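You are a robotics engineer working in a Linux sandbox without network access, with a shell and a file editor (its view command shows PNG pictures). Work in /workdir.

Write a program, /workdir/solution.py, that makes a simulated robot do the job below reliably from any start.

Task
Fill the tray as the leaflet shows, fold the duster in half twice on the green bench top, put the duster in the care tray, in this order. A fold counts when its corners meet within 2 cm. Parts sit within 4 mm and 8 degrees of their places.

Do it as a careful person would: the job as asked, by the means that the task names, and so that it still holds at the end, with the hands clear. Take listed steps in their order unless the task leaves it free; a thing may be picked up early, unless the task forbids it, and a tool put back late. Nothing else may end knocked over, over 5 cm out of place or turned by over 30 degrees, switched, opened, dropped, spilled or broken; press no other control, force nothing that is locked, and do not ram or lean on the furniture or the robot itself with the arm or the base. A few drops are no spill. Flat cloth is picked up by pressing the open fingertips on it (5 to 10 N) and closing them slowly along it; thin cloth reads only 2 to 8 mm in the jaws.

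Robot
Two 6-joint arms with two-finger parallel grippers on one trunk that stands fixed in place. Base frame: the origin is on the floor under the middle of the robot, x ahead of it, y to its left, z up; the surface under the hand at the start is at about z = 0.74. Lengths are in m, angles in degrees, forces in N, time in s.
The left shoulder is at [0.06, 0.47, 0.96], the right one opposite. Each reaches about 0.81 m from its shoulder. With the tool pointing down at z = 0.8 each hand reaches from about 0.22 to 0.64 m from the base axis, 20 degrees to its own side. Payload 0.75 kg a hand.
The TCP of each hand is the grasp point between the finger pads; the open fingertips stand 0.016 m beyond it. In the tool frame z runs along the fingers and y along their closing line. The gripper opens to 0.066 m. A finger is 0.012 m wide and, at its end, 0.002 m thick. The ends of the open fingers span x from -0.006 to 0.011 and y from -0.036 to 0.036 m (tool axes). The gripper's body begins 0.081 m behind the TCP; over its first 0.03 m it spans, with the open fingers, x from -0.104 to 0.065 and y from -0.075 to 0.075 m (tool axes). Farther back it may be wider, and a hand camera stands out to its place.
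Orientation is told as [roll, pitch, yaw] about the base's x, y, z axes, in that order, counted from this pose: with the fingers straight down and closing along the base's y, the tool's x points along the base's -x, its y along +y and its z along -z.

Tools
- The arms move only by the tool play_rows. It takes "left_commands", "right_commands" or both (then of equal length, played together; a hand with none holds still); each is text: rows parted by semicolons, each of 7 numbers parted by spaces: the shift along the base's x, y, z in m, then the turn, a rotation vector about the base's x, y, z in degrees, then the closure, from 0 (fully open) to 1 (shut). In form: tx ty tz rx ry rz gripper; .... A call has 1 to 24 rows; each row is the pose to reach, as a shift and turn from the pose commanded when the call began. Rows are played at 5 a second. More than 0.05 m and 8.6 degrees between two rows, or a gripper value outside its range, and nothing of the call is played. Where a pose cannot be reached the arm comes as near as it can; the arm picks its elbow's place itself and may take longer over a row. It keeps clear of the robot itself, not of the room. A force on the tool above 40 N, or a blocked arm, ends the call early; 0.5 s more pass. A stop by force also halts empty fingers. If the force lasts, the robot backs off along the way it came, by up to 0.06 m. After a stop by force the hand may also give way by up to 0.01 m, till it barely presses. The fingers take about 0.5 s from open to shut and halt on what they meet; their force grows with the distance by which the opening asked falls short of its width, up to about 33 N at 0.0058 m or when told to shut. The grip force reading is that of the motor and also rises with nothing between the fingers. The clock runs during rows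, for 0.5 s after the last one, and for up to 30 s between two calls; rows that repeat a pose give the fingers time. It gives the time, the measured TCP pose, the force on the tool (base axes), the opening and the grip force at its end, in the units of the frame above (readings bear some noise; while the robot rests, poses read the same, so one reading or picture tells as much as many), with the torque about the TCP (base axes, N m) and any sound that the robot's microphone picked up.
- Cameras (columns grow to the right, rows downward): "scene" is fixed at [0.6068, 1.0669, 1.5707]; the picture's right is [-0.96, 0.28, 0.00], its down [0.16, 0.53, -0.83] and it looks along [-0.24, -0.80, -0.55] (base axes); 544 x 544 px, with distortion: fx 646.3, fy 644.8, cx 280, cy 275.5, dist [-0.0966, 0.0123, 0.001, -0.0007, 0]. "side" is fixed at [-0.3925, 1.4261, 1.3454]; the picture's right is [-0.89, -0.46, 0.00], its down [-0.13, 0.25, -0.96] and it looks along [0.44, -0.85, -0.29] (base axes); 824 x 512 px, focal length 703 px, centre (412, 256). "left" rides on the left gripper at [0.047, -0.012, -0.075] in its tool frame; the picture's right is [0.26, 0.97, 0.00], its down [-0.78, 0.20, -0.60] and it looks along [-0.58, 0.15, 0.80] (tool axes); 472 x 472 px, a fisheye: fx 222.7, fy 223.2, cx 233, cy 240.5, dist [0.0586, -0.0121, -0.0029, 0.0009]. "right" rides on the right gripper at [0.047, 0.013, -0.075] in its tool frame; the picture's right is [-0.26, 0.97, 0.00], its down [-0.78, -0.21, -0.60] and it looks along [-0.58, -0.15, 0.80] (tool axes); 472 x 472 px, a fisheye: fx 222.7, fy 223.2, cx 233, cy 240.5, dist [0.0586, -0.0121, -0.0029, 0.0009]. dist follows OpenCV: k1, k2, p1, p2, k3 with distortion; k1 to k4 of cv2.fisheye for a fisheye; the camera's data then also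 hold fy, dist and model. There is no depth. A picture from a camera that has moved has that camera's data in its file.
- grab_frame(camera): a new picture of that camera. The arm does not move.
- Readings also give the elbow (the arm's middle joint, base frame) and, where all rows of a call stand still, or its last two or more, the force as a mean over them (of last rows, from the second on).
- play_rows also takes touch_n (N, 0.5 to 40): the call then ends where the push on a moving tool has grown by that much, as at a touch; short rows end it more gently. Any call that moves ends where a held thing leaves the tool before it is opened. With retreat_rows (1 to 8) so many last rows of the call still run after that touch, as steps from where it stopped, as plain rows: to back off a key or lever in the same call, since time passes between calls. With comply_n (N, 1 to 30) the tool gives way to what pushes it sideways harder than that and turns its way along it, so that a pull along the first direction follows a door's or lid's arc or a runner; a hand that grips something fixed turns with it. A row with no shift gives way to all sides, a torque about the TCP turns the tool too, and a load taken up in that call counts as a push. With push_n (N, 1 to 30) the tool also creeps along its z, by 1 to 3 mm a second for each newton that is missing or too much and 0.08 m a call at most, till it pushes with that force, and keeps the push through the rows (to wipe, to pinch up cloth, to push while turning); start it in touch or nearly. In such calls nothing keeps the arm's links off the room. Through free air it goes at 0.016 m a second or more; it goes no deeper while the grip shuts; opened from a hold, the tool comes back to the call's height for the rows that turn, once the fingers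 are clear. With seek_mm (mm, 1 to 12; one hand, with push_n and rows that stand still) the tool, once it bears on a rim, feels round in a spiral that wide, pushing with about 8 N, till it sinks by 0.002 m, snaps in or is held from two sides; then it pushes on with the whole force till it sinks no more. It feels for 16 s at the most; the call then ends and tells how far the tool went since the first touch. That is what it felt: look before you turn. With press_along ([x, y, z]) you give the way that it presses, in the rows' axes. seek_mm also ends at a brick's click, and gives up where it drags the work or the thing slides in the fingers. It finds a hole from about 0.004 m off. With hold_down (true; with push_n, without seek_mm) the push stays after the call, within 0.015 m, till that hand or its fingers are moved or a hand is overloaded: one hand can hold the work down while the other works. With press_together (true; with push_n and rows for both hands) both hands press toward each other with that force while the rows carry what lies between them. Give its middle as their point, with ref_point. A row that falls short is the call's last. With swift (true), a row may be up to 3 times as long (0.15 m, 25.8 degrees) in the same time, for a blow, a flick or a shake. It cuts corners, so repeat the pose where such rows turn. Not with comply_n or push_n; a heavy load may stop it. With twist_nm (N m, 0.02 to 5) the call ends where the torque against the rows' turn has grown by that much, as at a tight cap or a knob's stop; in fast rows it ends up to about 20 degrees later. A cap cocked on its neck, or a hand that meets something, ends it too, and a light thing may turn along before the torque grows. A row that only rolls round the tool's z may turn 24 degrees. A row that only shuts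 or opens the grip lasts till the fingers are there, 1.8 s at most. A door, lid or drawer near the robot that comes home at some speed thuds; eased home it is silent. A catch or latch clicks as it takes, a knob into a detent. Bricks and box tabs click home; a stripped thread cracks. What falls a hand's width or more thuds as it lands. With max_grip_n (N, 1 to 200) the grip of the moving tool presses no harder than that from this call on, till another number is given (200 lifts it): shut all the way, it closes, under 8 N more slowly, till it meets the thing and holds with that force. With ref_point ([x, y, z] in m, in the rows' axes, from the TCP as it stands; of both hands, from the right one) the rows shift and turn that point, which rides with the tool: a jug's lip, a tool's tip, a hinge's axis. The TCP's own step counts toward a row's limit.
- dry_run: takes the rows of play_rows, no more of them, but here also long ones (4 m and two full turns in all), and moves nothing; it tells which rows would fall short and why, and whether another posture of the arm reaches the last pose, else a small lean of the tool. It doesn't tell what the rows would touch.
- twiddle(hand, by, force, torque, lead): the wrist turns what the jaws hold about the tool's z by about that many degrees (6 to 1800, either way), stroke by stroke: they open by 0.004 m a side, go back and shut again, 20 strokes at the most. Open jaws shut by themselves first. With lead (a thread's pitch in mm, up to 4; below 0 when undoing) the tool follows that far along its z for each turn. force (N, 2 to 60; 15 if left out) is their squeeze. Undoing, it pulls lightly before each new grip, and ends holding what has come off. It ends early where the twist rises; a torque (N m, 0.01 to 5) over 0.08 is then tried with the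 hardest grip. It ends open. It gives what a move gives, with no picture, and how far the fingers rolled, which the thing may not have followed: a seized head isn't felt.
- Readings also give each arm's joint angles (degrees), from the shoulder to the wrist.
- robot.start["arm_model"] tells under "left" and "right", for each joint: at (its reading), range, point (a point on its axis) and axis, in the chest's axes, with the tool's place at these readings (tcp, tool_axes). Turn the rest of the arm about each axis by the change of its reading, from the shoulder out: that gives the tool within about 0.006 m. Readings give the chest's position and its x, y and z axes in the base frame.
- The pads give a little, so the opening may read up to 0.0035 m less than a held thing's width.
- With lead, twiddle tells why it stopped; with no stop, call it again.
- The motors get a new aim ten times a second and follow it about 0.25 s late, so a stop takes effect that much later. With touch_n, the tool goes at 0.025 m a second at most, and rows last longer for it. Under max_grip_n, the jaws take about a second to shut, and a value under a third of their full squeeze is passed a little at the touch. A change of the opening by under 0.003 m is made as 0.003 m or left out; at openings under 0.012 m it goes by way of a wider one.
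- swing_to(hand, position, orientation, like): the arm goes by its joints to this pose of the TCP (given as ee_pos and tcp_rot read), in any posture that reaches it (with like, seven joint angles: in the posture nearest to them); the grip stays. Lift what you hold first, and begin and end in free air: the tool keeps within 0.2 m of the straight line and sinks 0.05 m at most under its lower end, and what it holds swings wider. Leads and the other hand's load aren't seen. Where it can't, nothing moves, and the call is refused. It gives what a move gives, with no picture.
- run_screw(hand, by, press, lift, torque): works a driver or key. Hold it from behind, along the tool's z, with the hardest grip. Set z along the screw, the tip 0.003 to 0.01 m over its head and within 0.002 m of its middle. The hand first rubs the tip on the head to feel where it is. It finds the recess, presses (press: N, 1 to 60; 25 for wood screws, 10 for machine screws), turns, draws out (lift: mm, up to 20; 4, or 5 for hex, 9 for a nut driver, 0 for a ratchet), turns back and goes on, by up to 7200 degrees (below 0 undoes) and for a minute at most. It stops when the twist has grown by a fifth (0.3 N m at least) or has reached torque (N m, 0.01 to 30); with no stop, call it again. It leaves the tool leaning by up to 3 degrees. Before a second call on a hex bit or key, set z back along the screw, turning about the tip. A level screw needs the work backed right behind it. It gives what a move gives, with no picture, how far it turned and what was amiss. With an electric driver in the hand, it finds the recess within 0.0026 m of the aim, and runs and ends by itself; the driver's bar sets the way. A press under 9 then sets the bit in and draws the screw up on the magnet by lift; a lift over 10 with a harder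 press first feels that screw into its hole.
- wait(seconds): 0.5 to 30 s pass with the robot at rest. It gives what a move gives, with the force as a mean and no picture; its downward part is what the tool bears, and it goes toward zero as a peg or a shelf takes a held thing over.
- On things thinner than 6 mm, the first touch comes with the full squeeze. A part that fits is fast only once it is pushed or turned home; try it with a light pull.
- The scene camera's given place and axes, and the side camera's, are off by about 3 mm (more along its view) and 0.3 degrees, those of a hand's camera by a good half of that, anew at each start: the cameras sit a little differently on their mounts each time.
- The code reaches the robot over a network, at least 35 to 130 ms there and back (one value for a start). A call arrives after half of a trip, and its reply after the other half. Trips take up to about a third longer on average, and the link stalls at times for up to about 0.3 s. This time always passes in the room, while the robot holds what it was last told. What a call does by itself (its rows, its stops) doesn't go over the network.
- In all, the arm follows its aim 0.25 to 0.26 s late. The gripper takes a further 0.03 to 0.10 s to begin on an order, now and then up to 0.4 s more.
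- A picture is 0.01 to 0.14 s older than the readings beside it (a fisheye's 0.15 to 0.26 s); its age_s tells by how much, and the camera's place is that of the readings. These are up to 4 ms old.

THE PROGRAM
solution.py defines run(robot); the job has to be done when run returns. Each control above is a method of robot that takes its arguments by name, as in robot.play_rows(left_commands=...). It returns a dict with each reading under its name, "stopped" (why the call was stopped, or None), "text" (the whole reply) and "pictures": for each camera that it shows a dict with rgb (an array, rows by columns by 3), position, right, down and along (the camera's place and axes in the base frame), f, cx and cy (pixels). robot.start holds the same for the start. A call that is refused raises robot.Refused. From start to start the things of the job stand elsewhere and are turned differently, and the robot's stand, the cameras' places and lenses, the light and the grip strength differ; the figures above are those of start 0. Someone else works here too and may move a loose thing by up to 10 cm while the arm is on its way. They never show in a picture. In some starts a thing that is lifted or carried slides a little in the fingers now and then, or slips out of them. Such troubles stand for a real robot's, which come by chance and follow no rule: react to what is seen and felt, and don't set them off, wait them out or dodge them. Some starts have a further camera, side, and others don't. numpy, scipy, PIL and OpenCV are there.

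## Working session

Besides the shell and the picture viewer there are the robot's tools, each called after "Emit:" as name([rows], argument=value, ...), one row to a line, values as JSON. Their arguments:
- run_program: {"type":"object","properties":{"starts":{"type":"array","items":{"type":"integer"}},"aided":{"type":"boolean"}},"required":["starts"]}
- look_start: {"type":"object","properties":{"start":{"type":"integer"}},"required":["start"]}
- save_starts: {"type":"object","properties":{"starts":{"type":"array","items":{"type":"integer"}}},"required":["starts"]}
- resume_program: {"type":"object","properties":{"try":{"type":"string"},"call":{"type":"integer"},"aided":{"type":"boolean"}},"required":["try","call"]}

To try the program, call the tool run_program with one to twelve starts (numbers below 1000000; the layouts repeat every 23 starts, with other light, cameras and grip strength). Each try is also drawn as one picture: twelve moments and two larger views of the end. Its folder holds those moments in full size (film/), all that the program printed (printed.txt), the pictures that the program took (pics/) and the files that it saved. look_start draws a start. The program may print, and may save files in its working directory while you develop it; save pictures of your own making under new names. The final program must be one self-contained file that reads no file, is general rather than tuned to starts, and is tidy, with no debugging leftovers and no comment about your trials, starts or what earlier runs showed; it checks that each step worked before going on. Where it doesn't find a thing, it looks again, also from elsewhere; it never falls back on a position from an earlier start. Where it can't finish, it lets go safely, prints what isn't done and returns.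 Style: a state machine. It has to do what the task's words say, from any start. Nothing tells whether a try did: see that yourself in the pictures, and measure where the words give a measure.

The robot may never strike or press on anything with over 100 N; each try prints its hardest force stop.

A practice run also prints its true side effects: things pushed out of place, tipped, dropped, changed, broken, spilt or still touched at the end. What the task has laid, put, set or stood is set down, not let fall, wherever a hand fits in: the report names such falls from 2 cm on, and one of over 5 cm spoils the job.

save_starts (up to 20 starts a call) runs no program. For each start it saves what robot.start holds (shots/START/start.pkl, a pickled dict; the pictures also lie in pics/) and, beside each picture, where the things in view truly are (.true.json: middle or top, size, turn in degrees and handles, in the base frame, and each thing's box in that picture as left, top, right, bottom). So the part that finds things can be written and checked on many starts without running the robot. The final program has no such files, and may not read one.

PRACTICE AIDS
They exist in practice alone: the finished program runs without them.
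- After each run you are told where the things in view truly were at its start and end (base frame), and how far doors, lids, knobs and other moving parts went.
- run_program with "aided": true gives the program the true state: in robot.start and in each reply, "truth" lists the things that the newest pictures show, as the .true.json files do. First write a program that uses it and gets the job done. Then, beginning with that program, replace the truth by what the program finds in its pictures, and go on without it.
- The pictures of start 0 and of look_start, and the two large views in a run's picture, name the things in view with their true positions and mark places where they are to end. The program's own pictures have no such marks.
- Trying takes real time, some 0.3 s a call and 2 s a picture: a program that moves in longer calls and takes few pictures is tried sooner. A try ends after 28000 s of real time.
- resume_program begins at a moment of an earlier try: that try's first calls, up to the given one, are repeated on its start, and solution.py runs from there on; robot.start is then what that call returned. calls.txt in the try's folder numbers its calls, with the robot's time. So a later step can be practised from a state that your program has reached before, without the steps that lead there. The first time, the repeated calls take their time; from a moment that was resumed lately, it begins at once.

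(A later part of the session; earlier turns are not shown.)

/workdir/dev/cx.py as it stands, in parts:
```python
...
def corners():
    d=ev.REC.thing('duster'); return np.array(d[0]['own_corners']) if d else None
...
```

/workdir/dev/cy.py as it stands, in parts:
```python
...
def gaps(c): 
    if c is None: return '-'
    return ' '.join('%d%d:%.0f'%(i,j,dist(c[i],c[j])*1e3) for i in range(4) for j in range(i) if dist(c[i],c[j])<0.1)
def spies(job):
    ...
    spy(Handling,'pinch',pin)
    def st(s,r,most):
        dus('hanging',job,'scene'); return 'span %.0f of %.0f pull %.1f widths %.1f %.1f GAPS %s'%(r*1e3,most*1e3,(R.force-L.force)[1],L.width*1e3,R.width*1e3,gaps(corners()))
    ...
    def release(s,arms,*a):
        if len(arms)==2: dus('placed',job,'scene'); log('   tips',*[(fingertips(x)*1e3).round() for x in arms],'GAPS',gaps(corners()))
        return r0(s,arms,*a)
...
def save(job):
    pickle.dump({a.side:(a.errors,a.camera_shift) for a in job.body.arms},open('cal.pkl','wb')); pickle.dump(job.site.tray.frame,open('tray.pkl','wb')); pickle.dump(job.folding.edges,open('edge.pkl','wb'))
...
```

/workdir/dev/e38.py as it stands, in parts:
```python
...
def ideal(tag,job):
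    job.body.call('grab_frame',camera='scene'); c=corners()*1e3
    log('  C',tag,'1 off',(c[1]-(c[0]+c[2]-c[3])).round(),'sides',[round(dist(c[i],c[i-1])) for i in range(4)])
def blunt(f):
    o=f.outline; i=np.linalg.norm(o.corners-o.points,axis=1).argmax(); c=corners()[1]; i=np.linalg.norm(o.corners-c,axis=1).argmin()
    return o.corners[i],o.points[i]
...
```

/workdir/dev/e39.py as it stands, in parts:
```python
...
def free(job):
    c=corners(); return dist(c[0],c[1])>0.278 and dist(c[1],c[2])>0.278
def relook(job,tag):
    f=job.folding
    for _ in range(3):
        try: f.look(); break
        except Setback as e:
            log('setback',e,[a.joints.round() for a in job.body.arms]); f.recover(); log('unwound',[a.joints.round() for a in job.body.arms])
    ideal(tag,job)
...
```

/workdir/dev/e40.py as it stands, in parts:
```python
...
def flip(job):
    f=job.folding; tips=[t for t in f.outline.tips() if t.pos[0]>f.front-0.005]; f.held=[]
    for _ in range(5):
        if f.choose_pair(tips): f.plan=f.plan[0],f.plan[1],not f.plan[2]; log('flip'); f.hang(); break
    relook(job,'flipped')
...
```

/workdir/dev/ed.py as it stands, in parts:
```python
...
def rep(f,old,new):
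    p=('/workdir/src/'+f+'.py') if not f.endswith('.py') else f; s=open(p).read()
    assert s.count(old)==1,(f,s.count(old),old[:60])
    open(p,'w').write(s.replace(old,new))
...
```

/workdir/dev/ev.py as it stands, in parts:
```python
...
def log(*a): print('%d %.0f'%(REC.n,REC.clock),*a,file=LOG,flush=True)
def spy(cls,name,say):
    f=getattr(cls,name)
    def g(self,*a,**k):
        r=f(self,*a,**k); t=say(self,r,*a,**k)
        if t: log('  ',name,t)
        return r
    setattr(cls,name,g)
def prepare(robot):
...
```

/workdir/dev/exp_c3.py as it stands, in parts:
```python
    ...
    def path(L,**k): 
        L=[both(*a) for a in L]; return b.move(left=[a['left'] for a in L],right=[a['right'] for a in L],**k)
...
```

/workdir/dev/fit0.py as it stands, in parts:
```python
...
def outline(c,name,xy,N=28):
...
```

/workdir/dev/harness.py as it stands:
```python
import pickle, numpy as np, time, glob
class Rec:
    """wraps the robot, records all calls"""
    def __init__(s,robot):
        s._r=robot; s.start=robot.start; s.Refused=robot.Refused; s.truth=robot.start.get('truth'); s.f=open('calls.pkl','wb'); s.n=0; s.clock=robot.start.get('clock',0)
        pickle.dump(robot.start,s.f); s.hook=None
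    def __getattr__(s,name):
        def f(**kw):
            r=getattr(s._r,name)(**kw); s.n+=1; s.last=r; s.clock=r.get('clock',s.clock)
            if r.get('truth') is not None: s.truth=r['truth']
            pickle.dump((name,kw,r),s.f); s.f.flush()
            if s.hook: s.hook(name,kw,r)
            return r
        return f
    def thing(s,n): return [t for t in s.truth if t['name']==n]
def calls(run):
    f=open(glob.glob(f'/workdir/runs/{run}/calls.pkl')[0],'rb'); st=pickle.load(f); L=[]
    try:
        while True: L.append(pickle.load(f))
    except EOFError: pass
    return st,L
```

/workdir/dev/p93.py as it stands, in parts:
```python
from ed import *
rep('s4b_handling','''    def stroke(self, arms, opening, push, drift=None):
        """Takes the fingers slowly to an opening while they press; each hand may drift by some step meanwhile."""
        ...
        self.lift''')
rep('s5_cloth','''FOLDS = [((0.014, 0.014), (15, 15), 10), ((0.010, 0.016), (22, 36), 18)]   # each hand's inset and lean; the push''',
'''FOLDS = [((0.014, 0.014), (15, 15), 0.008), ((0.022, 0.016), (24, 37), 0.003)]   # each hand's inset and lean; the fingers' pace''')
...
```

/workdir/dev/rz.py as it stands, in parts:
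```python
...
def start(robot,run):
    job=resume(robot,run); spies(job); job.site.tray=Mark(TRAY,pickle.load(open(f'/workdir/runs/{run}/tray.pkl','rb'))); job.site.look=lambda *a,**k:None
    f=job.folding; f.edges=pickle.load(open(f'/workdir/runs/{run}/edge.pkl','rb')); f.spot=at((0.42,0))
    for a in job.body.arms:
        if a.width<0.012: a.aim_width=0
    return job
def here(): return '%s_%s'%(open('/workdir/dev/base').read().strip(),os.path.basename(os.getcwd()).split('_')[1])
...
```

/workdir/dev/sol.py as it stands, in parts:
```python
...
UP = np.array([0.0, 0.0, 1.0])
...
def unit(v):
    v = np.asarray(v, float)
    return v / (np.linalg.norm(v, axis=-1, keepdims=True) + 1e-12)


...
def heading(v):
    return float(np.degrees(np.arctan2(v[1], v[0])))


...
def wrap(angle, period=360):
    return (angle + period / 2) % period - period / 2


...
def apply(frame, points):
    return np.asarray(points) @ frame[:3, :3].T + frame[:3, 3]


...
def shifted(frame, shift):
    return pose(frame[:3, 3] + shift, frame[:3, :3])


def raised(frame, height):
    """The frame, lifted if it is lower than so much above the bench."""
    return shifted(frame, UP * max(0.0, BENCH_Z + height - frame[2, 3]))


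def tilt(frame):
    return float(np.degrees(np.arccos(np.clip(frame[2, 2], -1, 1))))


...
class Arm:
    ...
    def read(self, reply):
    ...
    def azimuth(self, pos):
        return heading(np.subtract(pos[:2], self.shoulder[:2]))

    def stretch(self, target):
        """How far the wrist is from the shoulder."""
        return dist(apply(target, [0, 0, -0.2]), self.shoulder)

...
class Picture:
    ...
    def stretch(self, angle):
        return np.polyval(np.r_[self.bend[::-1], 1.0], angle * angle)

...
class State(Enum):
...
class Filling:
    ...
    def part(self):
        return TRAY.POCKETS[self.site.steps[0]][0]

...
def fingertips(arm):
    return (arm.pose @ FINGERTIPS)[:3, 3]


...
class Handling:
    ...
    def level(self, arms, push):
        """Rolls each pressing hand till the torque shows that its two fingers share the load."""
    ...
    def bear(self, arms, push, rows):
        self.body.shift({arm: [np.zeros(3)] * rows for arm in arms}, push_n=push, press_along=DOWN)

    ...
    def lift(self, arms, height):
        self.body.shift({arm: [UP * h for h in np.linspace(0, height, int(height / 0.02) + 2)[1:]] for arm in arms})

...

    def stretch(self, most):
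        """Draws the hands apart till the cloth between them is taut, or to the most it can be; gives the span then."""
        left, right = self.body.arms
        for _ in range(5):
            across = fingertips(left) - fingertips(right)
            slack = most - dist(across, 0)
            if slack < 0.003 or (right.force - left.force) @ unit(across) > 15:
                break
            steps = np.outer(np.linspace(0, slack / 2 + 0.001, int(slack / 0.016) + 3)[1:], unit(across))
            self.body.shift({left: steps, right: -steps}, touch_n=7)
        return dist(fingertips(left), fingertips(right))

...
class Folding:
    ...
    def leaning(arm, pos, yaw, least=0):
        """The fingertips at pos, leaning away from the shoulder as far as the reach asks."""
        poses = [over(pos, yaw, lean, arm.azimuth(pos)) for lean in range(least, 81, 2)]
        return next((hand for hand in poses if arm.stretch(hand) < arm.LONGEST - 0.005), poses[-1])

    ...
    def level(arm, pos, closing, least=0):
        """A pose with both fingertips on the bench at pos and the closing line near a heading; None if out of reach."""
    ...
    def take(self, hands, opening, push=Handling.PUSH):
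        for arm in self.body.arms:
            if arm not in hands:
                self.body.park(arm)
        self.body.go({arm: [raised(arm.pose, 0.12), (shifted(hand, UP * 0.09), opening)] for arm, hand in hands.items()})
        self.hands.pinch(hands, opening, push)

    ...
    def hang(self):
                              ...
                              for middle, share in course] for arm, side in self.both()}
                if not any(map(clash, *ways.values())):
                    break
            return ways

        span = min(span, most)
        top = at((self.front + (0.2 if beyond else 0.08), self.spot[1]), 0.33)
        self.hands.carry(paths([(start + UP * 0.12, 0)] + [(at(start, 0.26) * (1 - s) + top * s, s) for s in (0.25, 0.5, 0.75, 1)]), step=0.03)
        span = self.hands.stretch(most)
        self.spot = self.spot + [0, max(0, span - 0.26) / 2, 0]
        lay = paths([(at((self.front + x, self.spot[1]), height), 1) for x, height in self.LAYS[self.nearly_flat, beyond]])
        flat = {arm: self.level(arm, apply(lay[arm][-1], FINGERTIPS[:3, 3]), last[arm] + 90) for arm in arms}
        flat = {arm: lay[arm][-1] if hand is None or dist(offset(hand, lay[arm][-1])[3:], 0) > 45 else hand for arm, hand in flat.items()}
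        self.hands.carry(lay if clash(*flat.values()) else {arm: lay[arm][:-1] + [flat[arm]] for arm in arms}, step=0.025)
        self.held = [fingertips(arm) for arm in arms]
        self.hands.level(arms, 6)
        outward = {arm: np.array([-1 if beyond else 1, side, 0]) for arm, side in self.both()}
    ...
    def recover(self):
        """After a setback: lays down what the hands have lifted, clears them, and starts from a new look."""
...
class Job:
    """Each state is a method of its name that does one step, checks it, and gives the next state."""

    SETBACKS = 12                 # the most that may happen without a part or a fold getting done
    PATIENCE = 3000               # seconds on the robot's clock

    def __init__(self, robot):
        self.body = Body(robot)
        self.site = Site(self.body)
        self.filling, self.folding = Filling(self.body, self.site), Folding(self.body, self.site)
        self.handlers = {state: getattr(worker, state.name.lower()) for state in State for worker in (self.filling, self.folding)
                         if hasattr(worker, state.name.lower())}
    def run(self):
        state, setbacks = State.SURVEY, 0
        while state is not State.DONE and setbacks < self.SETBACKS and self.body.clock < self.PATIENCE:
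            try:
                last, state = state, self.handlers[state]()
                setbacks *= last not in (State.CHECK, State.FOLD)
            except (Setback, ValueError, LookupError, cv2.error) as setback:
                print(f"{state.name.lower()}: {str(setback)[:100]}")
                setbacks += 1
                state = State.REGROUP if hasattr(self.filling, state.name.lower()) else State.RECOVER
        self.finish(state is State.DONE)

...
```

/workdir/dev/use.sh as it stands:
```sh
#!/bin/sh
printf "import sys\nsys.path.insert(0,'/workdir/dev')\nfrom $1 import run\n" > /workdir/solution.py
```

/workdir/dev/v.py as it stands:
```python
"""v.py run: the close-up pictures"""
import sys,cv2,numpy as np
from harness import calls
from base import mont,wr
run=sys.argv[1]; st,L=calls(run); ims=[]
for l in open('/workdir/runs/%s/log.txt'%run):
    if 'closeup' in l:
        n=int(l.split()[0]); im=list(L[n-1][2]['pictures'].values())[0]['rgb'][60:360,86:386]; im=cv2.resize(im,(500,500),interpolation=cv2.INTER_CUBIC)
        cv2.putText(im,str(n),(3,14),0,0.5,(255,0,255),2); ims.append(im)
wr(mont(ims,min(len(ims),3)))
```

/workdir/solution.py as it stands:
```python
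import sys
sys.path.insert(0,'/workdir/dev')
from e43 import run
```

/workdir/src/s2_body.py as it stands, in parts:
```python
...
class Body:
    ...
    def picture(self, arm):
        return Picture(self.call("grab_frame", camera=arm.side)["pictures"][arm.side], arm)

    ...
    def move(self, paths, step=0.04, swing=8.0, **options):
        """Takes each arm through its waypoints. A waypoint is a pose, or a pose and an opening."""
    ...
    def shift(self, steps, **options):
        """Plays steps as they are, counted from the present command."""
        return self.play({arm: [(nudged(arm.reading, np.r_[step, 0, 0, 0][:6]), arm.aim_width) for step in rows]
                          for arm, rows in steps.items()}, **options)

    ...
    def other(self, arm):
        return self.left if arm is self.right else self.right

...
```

```bash
cd /workdir; grep -v "TRUE look\|-> \|press \|come_down\|stop " runs/092_start36/log.txt | cut -c1-170 | tail -n +10; cd dev; python v.py 092_start36
```

```text
31 302    look area 0.78 stray 9 fit 58 sides [230. 255. 237. 286.] diag [347. 366.] front 300 quad [ 354. -123.  587. -109.  573.  165.  344.  176.] GAPS 
32 302   C flipped 1 off [-48.  -2.   1.] sides [251, 230, 255, 182]
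36 310 tips [389.2798 124.8744 746.2881] aim [385.2571 128.8912 740.    ] [ 46.  36. 100.   1.  33.  21.]
37 310   TRUE pressed ('(572 178 741) (351 140 741) (434 -91 742) (612 -69 743)', 0.7, 0.761)
38 313 None tips [342.7178 149.5376 745.7569] [ 5.  -3.8  9.6] [-4.5 -5.4 26.8]
39 313   TRUE wiping ('(541 193 741) (314 152 743) (434 -70 742) (612 -50 741)', 0.69, 0.758)
40 316 None tips [291.9394 174.8873 745.4961] [ 7.5 -3.4  9. ] [-4.6 -4.1 28.4]
41 316   TRUE wiping ('(529 195 741) (287 167 741) (420 -21 741) (592 -50 741)', 0.63, 0.762)
45 320    look area 0.71 stray 30 fit 63 sides [229. 253. 251. 235.] diag [315. 367.] front 300 quad [354. -75. 597. -90. 553. 180. 328. 173.] GAPS 
46 320   C wiped [9, 0.004, 25] 1 off [-50. -38.   0.] sides [250, 231, 223, 183]
49 326 closeup
51 329 closeup
55 339 tips [356.3497 127.5214 745.7978] aim [354.3423 129.7114 740.    ] [ 48.  33. 105.   3.  31.   3.]
56 339   TRUE pressed ('(552 196 741) (320 152 742) (419 -26 743) (595 -51 741)', 0.63, 0.772)
57 341 None tips [322.0174 163.1313 745.5031] [ 4.1 -2.8 15.6] [-3.6 -4.9 28. ]
58 341   TRUE wiping ('(521 231 741) (284 185 742) (416 -12 742) (599 -8 741)', 0.66, 0.767)
59 344 None tips [284.5103 200.2152 745.2454] [ 8.4 -6.1 15.5] [-4.8 -2.1 28.3]
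60 344   TRUE wiping ('(502 239 741) (263 207 742) (310 59 741) (581 2 741)', 0.63, 0.772)
64 348    look area 0.68 stray 30 fit 70 sides [188. 254. 258. 208.] diag [275. 353.] front 300 quad [374. -44. 592. -47. 518. 230. 276. 168.] GAPS 
65 348   C wiped [15, 0.004, 0] 1 off [  31. -136.    1.] sides [251, 242, 111, 276]
69 357 tips [312.6424 110.7944 745.5319] aim [309.8229 112.1076 740.    ] [ 54.  31. 109.   1.  28.  -8.]
70 357   TRUE pressed ('(524 220 741) (294 151 742) (312 38 741) (574 -26 741)', 0.61, 0.771)
71 359 None tips [287.1684 155.5215 744.9902] [ 1.4 -3.6 14. ] [-3.4 -6.  28.4]
72 359   TRUE wiping ('(516 247 741) (274 201 742) (309 32 741) (582 4 741)', 0.67, 0.78)
73 362 left hand out of reach, approached as far as the arm can: row 8 (row 8: the arm would meet the robot's body; short by 0.001 m and 0.0 degrees) tips [264.277  201.2
74 362   TRUE wiping ('(498 273 741) (265 251 742) (345 81 741) (580 40 741)', 0.67, 0.784)
81 369    look area 0.80 stray 29 fit 51 sides [272. 254. 245. 232.] diag [332. 375.] front 300 quad [349. -45. 586.  11. 501. 275. 268. 233.] GAPS 
82 369   C wiped [12, 0.016, -35] 1 off [ 49. -14.   0.] sides [250, 232, 226, 280]
85 376 closeup
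87 379 closeup
```

View /workdir/dev/a.png

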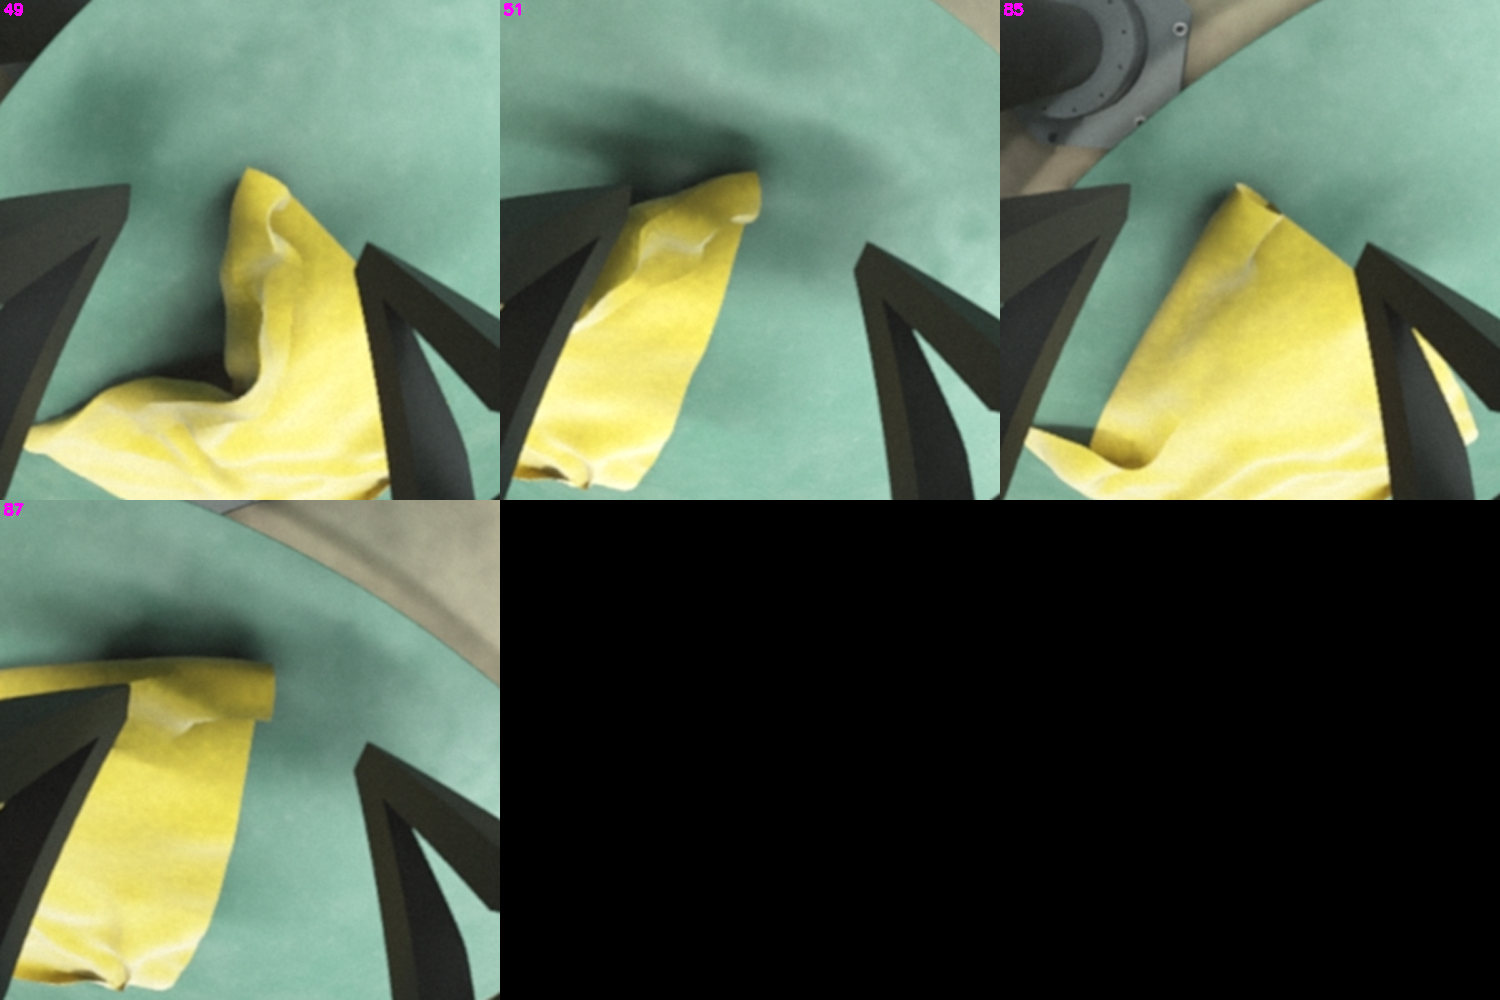

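```bash
cd /workdir; cat > dev/e44.py <<'E'
from e40 import *
def comb(job,passes):
    f=job.folding; b=job.body; h=f.hands; c,p=blunt(f); m=f.outline.middle; out=unit(c-m)
    arm=b.left if c[1]>m[1] else b.right; other=b.other(arm); pin=m-0.04*out
    f.take({other:f.level(other,pin,heading(out)+90,12)},0.04); b.shift({other:[-0.02*UP,-0.02*UP-0.01*out]})
    for push,aside,opening in passes:
        dus('before',job,'scene'); t=at(corners()[1]); out=unit((t-fingertips(other))*[1,1,0]); s=t-0.04*out+aside*np.cross(UP,out)
        hand=f.leaning(arm,s,arm.azimuth(s)+np.clip(wrap(heading(out)-arm.azimuth(s),180),-30,30))
        b.move({arm:[raised(arm.pose,0.1),(shifted(hand,UP*0.06),opening),shifted(hand,UP*0.015)]},rest=1)
        b.shift({arm:[(hand[:3,3]-arm.pos)*q for q in (0.5,1)]}); h.bear([arm],push,5); log('tips',fingertips(arm)*1e3,'aim',s*1e3,arm.joints.round())
        for _ in range(2):
            log(b.shift({arm:np.outer(np.r_[np.linspace(0,1,10)[1:],1],out*0.065)},push_n=push,press_along=DOWN),'tips',fingertips(arm)*1e3,arm.force,other.force,other.width); dus('wiping',job,'scene')
        h.lift([arm],0.06); b.picture(arm); log('closeup'); ideal('pass',job)
    h.release([other]); relook(job,'combed')
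def run(robot):
    job=start(robot,here()); f=job.folding; relook(job,'first')
    def flip2():
        f.edges=[x+0.07 for x in f.edges]; flip(job)
    P=[(8,0,0.004),(14,0.008,0.004),(14,-0.008,0.016)]
    for step in [lambda:comb(job,P),flip2,lambda:comb(job,P)]:
        try: step()
        except (Setback,TypeError) as e: log('failed',e); f.recover(); relook(job,'after')
        if free(job): log('FREE'); break
E
sh dev/use.sh e44
```

```text
(no output)
```

Emit:
resume_program(try="085_start36", call=142, aided=true)

```text
start 36: the program ran to its end; ended at 409 s after 105 calls; force stops 3, the hardest at 50 N; side effects: none; picture: runs/093_start36/film.png
truly, at the start (base frame, m): wax tin middle [0.318, 0.249, 0.755], turned -8.0 degrees; oil bottle middle [0.447, 0.267, 0.782], turned -110.0 degrees; cork sanding block middle [0.393, 0.355, 0.757], turned -79.0 degrees; filler stick middle [0.312, 0.167, 0.766], turned -40.0 degrees; filler stick middle [0.337, 0.315, 0.766], turned 32.0 degrees; duster middle [0.56, 0.233, 0.756], its own corners [[0.552, 0.359, 0.742], [0.55, 0.266, 0.741], [0.66, 0.135, 0.741], [0.498, 0.244, 0.741]], 27% lying open; green bench top top [0.608, -0.05, 0.74], turned -90.0 degrees; care tray top [0.391, -0.375, 0.744], turned -90.0 degrees; care tray middle [0.428, -0.375, 0.755], turned -90.0 degrees
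truly, at the end (base frame, m): wax tin middle [0.491, 0.742, 0.755], turned 30.0 degrees; oil bottle middle [0.297, 0.742, 0.782], turned -81.0 degrees; cork sanding block middle [0.442, 0.744, 0.757], turned -59.0 degrees; filler stick middle [0.399, 0.742, 0.766], turned 11.0 degrees; filler stick middle [0.35, 0.742, 0.766], turned 62.0 degrees; duster middle [0.442, 0.033, 0.746], its own corners [[0.546, 0.142, 0.741], [0.354, 0.129, 0.742], [0.364, -0.07, 0.744], [0.57, -0.107, 0.741]], 59% lying open; green bench top top [0.608, -0.05, 0.74], turned -90.0 degrees; care tray top [0.391, -0.375, 0.744], turned -90.0 degrees; leaflet middle [0.776, -0.134, 0.873], turned -87.0 degrees; care tray middle [0.428, -0.375, 0.755], turned -90.0 degrees
```

```bash
cd /workdir; grep -v "TRUE look\|-> \|press \|come_down\|stop \|closeup\|stroke" runs/093_start36/log.txt | cut -c1-150 | tail -n +2; cd dev; python v.py 093_start36
```

```text
4 254   C first 1 off [-21.   3.   1.] sides [245, 239, 248, 260]
13 279 failed the fingers missed the duster
20 288    look area 0.87 stray 25 fit 43 sides [284. 296. 250. 210.] diag [340. 389.] front 230 quad [ 227. -105.  487. -180.  523.  123.  249.  139.]
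21 288   C after 1 off [-29.  52.   0.] sides [203, 245, 254, 285]
21 288    choose_pair most 268 forth
21 288 flip
34 317   TRUE pinched ('(255 134 741) (471 83 741) (463 -159 742) (227 -110 741)', 0.73, 0.763)
34 317    pinch left 2.3 [480.  77. 748.] right 1.9 [ 452. -159.  749.] GAPS 
38 323   TRUE hanging ('(461 139 838) (493 127 1047) (495 -121 1051) (491 -106 829)', 0.09, 1.077)
38 323    stretch span 254 of 268 pull 16.1 widths 2.1 1.9 GAPS 
52 344    look area 0.74 stray 9 fit 74 sides [231. 252. 212. 287.] diag [343. 354.] front 300 quad [ 332. -108.  555.  -61.  503.  199.  289.  190.] 
53 344   C flipped 1 off [6. 2. 1.] sides [248, 199, 249, 205]
65 365   TRUE pinched ('(509 180 741) (315 155 741) (356 -90 744) (545 -33 741)', 0.64, 0.763)
65 365    pinch right 1.5 [443.  21. 746.] GAPS 
67 366   TRUE before ('(509 181 741) (317 152 741) (359 -89 744) (551 -37 741)', 0.64, 0.763)
70 372 tips [373.5531 103.5351 787.6596] aim [345.2516 123.6831 740.    ] [49. 32. 96.  2. 42.  6.]
71 375 None tips [325.1068 154.6192 756.5248] [ 1.4 -1.1 -0.4] [-0.3 -0.3  0.3] 0.0015
72 375   TRUE wiping ('(522 169 741) (333 134 741) (377 -104 744) (569 -53 741)', 0.65, 0.764)
73 377 None tips [290.0697 189.6556 743.8784] [ 6.6 -5.6  7.9] [-0.1  0.5  0.1] 0.0015
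74 377   TRUE wiping ('(522 169 741) (334 134 741) (377 -104 744) (569 -53 741)', 0.65, 0.764)
77 379   C pass 1 off [ 4. 16. -3.] sides [227, 191, 242, 199]
78 379   TRUE before ('(522 169 741) (334 134 741) (377 -104 744) (569 -53 741)', 0.65, 0.764)
81 384 tips [386.9423  69.4874 785.7565] aim [357.1683 100.4258 740.    ] [50. 37. 88.  2. 44.  7.]
82 387 None tips [336.6961 120.3514 745.7948] [ 0.6 -0.7  6. ] [1.3 1.4 1. ] 0.0015
83 387   TRUE wiping ('(541 153 741) (352 119 741) (393 -119 744) (584 -67 741)', 0.64, 0.764)
84 389 None tips [300.2338 153.6902 745.5313] [ 4.9 -5.  14.8] [-0.9  2.7  0.6] 0.0015
85 389   TRUE wiping ('(511 167 741) (319 147 741) (368 -89 745) (568 -72 743)', 0.66, 0.762)
88 391   C pass 1 off [20. -9. -4.] sides [241, 186, 229, 205]
89 391   TRUE before ('(527 157 741) (343 127 741) (374 -100 745) (578 -79 741)', 0.65, 0.763)
92 396 tips [404.5806  73.2004 783.1183] aim [377.227  104.8073 740.    ] [48. 38. 87.  2. 43.  4.]
93 399 None tips [355.146  123.242  746.4656] [ 0.6 -0.2  8.6] [-0.1  0.1  0.1] 0.0015
94 399   TRUE wiping ('(548 142 741) (361 117 741) (386 -114 744) (592 -94 741)', 0.66, 0.761)
95 401 None tips [319.0679 156.3975 746.2744] [ 6.  -5.7 13.3] [-2.1  1.9 -0.1] 0.0015
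96 401   TRUE wiping ('(517 157 741) (331 148 741) (366 -87 744) (575 -86 741)', 0.64, 0.77)
99 403   C pass 1 off [ 13. -57.  -2.] sides [250, 192, 193, 208]
104 408    look area 0.63 stray 29 fit 98 sides [236. 255. 215. 219.] diag [296. 354.] front 300 quad [ 355.  -92.  580. -128.  546.  153.  356.  151.
105 408   C combed 1 off [ 14. -50.  -2.] sides [250, 192, 199, 209]
```

View /workdir/dev/a.png

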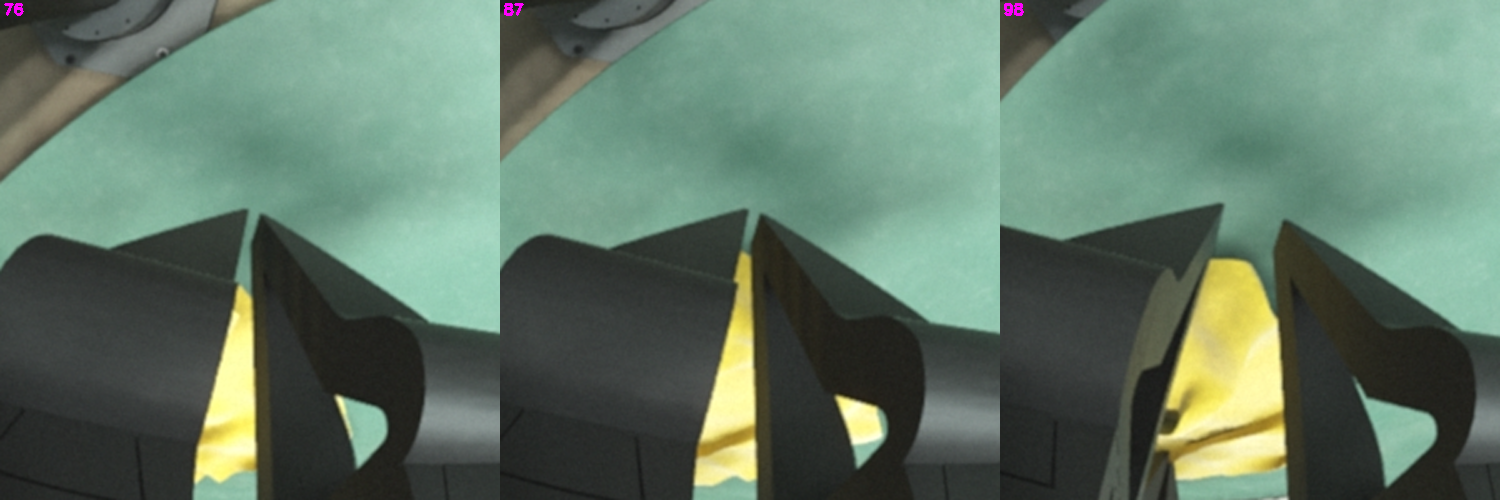

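```bash
cd /workdir/dev; cat > p94.py <<'E'
from ed import *
rep('s4b_handling','def stretch(self, most):','def stretch(self, most, pull=7):')
rep('s4b_handling','@ unit(across) > 15:','@ unit(across) > 2 * pull + 1:')
rep('s4b_handling','touch_n=7)','touch_n=pull)')
rep('s5_cloth','span = self.hands.stretch(most)','span = self.hands.stretch(most, 15 if self.nearly_flat and self.hangs > 4 else 7)')
rep('s9_main','(State.CHECK, State.FOLD)','(State.CHECK, State.HANG, State.FOLD)')
rep('s9_main','without a part or a fold getting done','without any headway')
rep('/workdir/dev/cy.py','def st(s,r,most):','def st(s,r,most,*a):')
E
python p94.py; cd ..; sh dev/build.sh; sed -n '/def free_spot/,/def set_down/p' src/s4_parts.py; cat > dev/e45.py <<'E'
"""the whole job with a log; on even starts the duster is unpacked and done again"""
from cy import *
N=int(os.path.basename(os.getcwd()).split('start')[1])
def run(robot):
    job=prepare(robot); spies(job)
    spy(Site,'find_fallen',lambda s,r,p,part:r is not None and '%s heading %.0f tilt %.0f'%(apply(r,UP*part.height/2)*1e3,heading(r[:3,2]),tilt(r)))
    spy(Filling,'free_spot',lambda s,r:'%s tilt %.0f'%(r[:3,3]*1e3,tilt(r)))
    spy(Folding,'find_front',lambda s,r:save(job))
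    Job.PATIENCE=float(open('/workdir/dev/patience').read())
    inspect=job.handlers[State.INSPECT]
    def again():
        state=inspect()
        if state is State.DONE:
            log('FINISHED',gaps(corners()))
            if N%2==0 and job.body.clock<Job.PATIENCE-600: return State.UNPACK
        return state
    job.handlers[State.INSPECT]=again
    job.run(); log('END',job.site.filled,time.process_time())
E
echo 2500 > dev/patience; sh dev/use.sh e45; sed -n '/^def prepare/,$p' dev/ev.py | head -50; python -m pyflakes dev/sol.py 2>&1 | head
```

```text
    def free_spot(self):
        """A pose for the held part on the bare bench, where its hand can leave it and it can be taken on.

        A spot that needs a straight wrist is the last choice, since the arm is clumsy there."""
        site, load, right = self.site, self.site.load, self.body.right
        x, y = site.CELLS.T
        spots, obstacles = site.CELLS[site.bare & (x > 0.275) & (x < 0.5) & (y > -0.35) & (y < 0.2)], site.obstacles(seated=True)
        taken = np.vstack([obstacles[:, :3], np.c_[site.CELLS, 0 * x][~site.bare & (x < 0.6) & (np.abs(y + 0.07) < 0.36)], *self.spurned])
        room = (np.linalg.norm(spots[:, None] - taken[:, :2], axis=2) - taken[:, 2]).min(axis=1) - load.part.radius
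        score = np.minimum(room, 0.06) - 0.05 * np.linalg.norm(spots - load.pose[:2, 3], axis=1)
        lean, straight = self.pocket_lean(), None
        for spot in map(at, spots[[i for i in np.argsort(-score) if room[i] > 0.01]]):
            frame = self.resting(spot)
            hand, onward = load.hand_for(frame), tool(spot + UP * (load.part.grip + 0.1), right.azimuth(spot), lean)
            if load.arm.reaches(load.hand_for(raised(frame, 0.11))) and load.arm.stretch(hand) > 0.25:
                suits = any(option[3] for option in self.fallen_grasps(frame)[:1]) if load.lying else right.stretch(onward) < right.LONGEST - 0.012
                if suits and self.room(hand, load.opening, obstacles) > 0.003:
                    if all(abs(load.arm.as_read(raised(hand, h), load.arm.joints)[1][4]) > 12 for h in (0, 0.1)):
                        return frame
                    straight = frame if straight is None else straight
        if straight is not None:
            return straight
        raise Setback("there is no free spot on the bench")

    def relay(self):
        """Puts the held part down where it can be taken on."""
        site, load = self.site, self.site.load
        for _ in range(3):
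            spot = self.free_spot()
            self.spurned = self.spurned[-3:] + [[*spot[:2, 3], 0.01]]
            self.carry_over([spot])
            site.look(load.arm)
            if from_line(site.obstacles()[:, :2], spot[:2, 3], spot[:2, 3]).min() > load.part.radius + 0.02:
                break
        self.set_down(spot)
        self.spurned = []
        site.look(load.arm)
        return State.CHOOSE

    def set_down(self, spot):
def prepare(robot):
    global LOG,REC
    LOG=open('log.txt','w'); REC=Rec(robot); job=Job(REC)
    def hook(n,k,r):
        if r.get('stopped'): log('     stop',r['stopped'][:110])
        if 'seek_mm' in k: log('     seek',[v for q,v in r.items() if 'went' in q])
    REC.hook=hook
    job.handlers0=dict(job.handlers)
    for s,h in list(job.handlers.items()):
        def g(s=s,h=h):
            log(s.name)
            try: return getattr(h.__self__,h.__name__)() if hasattr(h,'__self__') else h()
            except Setback as e: log('SETBACK',str(e)[:150]); raise
            except Exception as e: log('CRASH',traceback.format_exc()); raise
        g.__self__=h.__self__; job.handlers[s]=g
    spy(Body,'come_down',lambda s,r,arm,T,**k:str(offset(T,arm.pose)*K))
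    spy(Site,'see_load',lambda s,r,p:str(offset(tool([0,0,0]),inverse(s.load.frame))*K))
    spy(Filling,'choose',lambda s,r:r is State.PICK and '%s %s %s yaw %.0f lean %.0f %s'%(s.part.name,s.arm.side,s.mark.pos[:2]*1000,heading(s.grasp[:3,1])-90,180-tilt(s.grasp),s.direct))
    spy(Filling,'survey',lambda s,r:' '.join('%s%s%.2f'%(m.shape.name[:2],m.pos[:2]*1000,m.quality) for m in s.site.parts+[s.site.tray]))
    def rel(s,r,width):
        return None
    f0=Body.shift
    def shift(self,steps,**o):
        r=f0(self,steps,**o); st=job.site
        if 'touch_n' in o and st.load and st.tray_seen is not None: log('   in pocket',apply(inverse(st.tray_seen@TRAY.seat(st.steps[0])),st.load.pose[:3,3])*1000)
        return r
    Body.shift=shift
    spy(Filling,'is_seated',lambda s,r,*a:str(r))
    return job
def run(robot):
    job=prepare(robot); job.run(); log('END',job.site.filled,time.process_time())
python3.13: No module named pyflakes
```

```bash
cd /workdir; sed -n '/class Rec/,/^def /p' dev/harness.py dev/ev.py | head -40; du -sh runs/085_start36 runs/084_start32 runs/085_start36/calls.pkl runs; df -h /workdir | tail -1; free -m
```

```text
class Rec:
    """wraps the robot, records all calls"""
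    def __init__(s,robot):
        s._r=robot; s.start=robot.start; s.Refused=robot.Refused; s.truth=robot.start.get('truth'); s.f=open('calls.pkl','wb'); s.n=0; s.clock=robot.start.get('clock',0)
        pickle.dump(robot.start,s.f); s.hook=None
    def __getattr__(s,name):
        def f(**kw):
            r=getattr(s._r,name)(**kw); s.n+=1; s.last=r; s.clock=r.get('clock',s.clock)
            if r.get('truth') is not None: s.truth=r['truth']
            pickle.dump((name,kw,r),s.f); s.f.flush()
            if s.hook: s.hook(name,kw,r)
            return r
        return f
    def thing(s,n): return [t for t in s.truth if t['name']==n]
def calls(run):
120M	runs/085_start36
141M	runs/084_start32
15G	runs
/dev/vda        252G   18G   64G  23% /
               total        used        free      shared  buff/cache   available
Mem:            3984         390        3394          13         458        3594
Swap:              0           0           0
```

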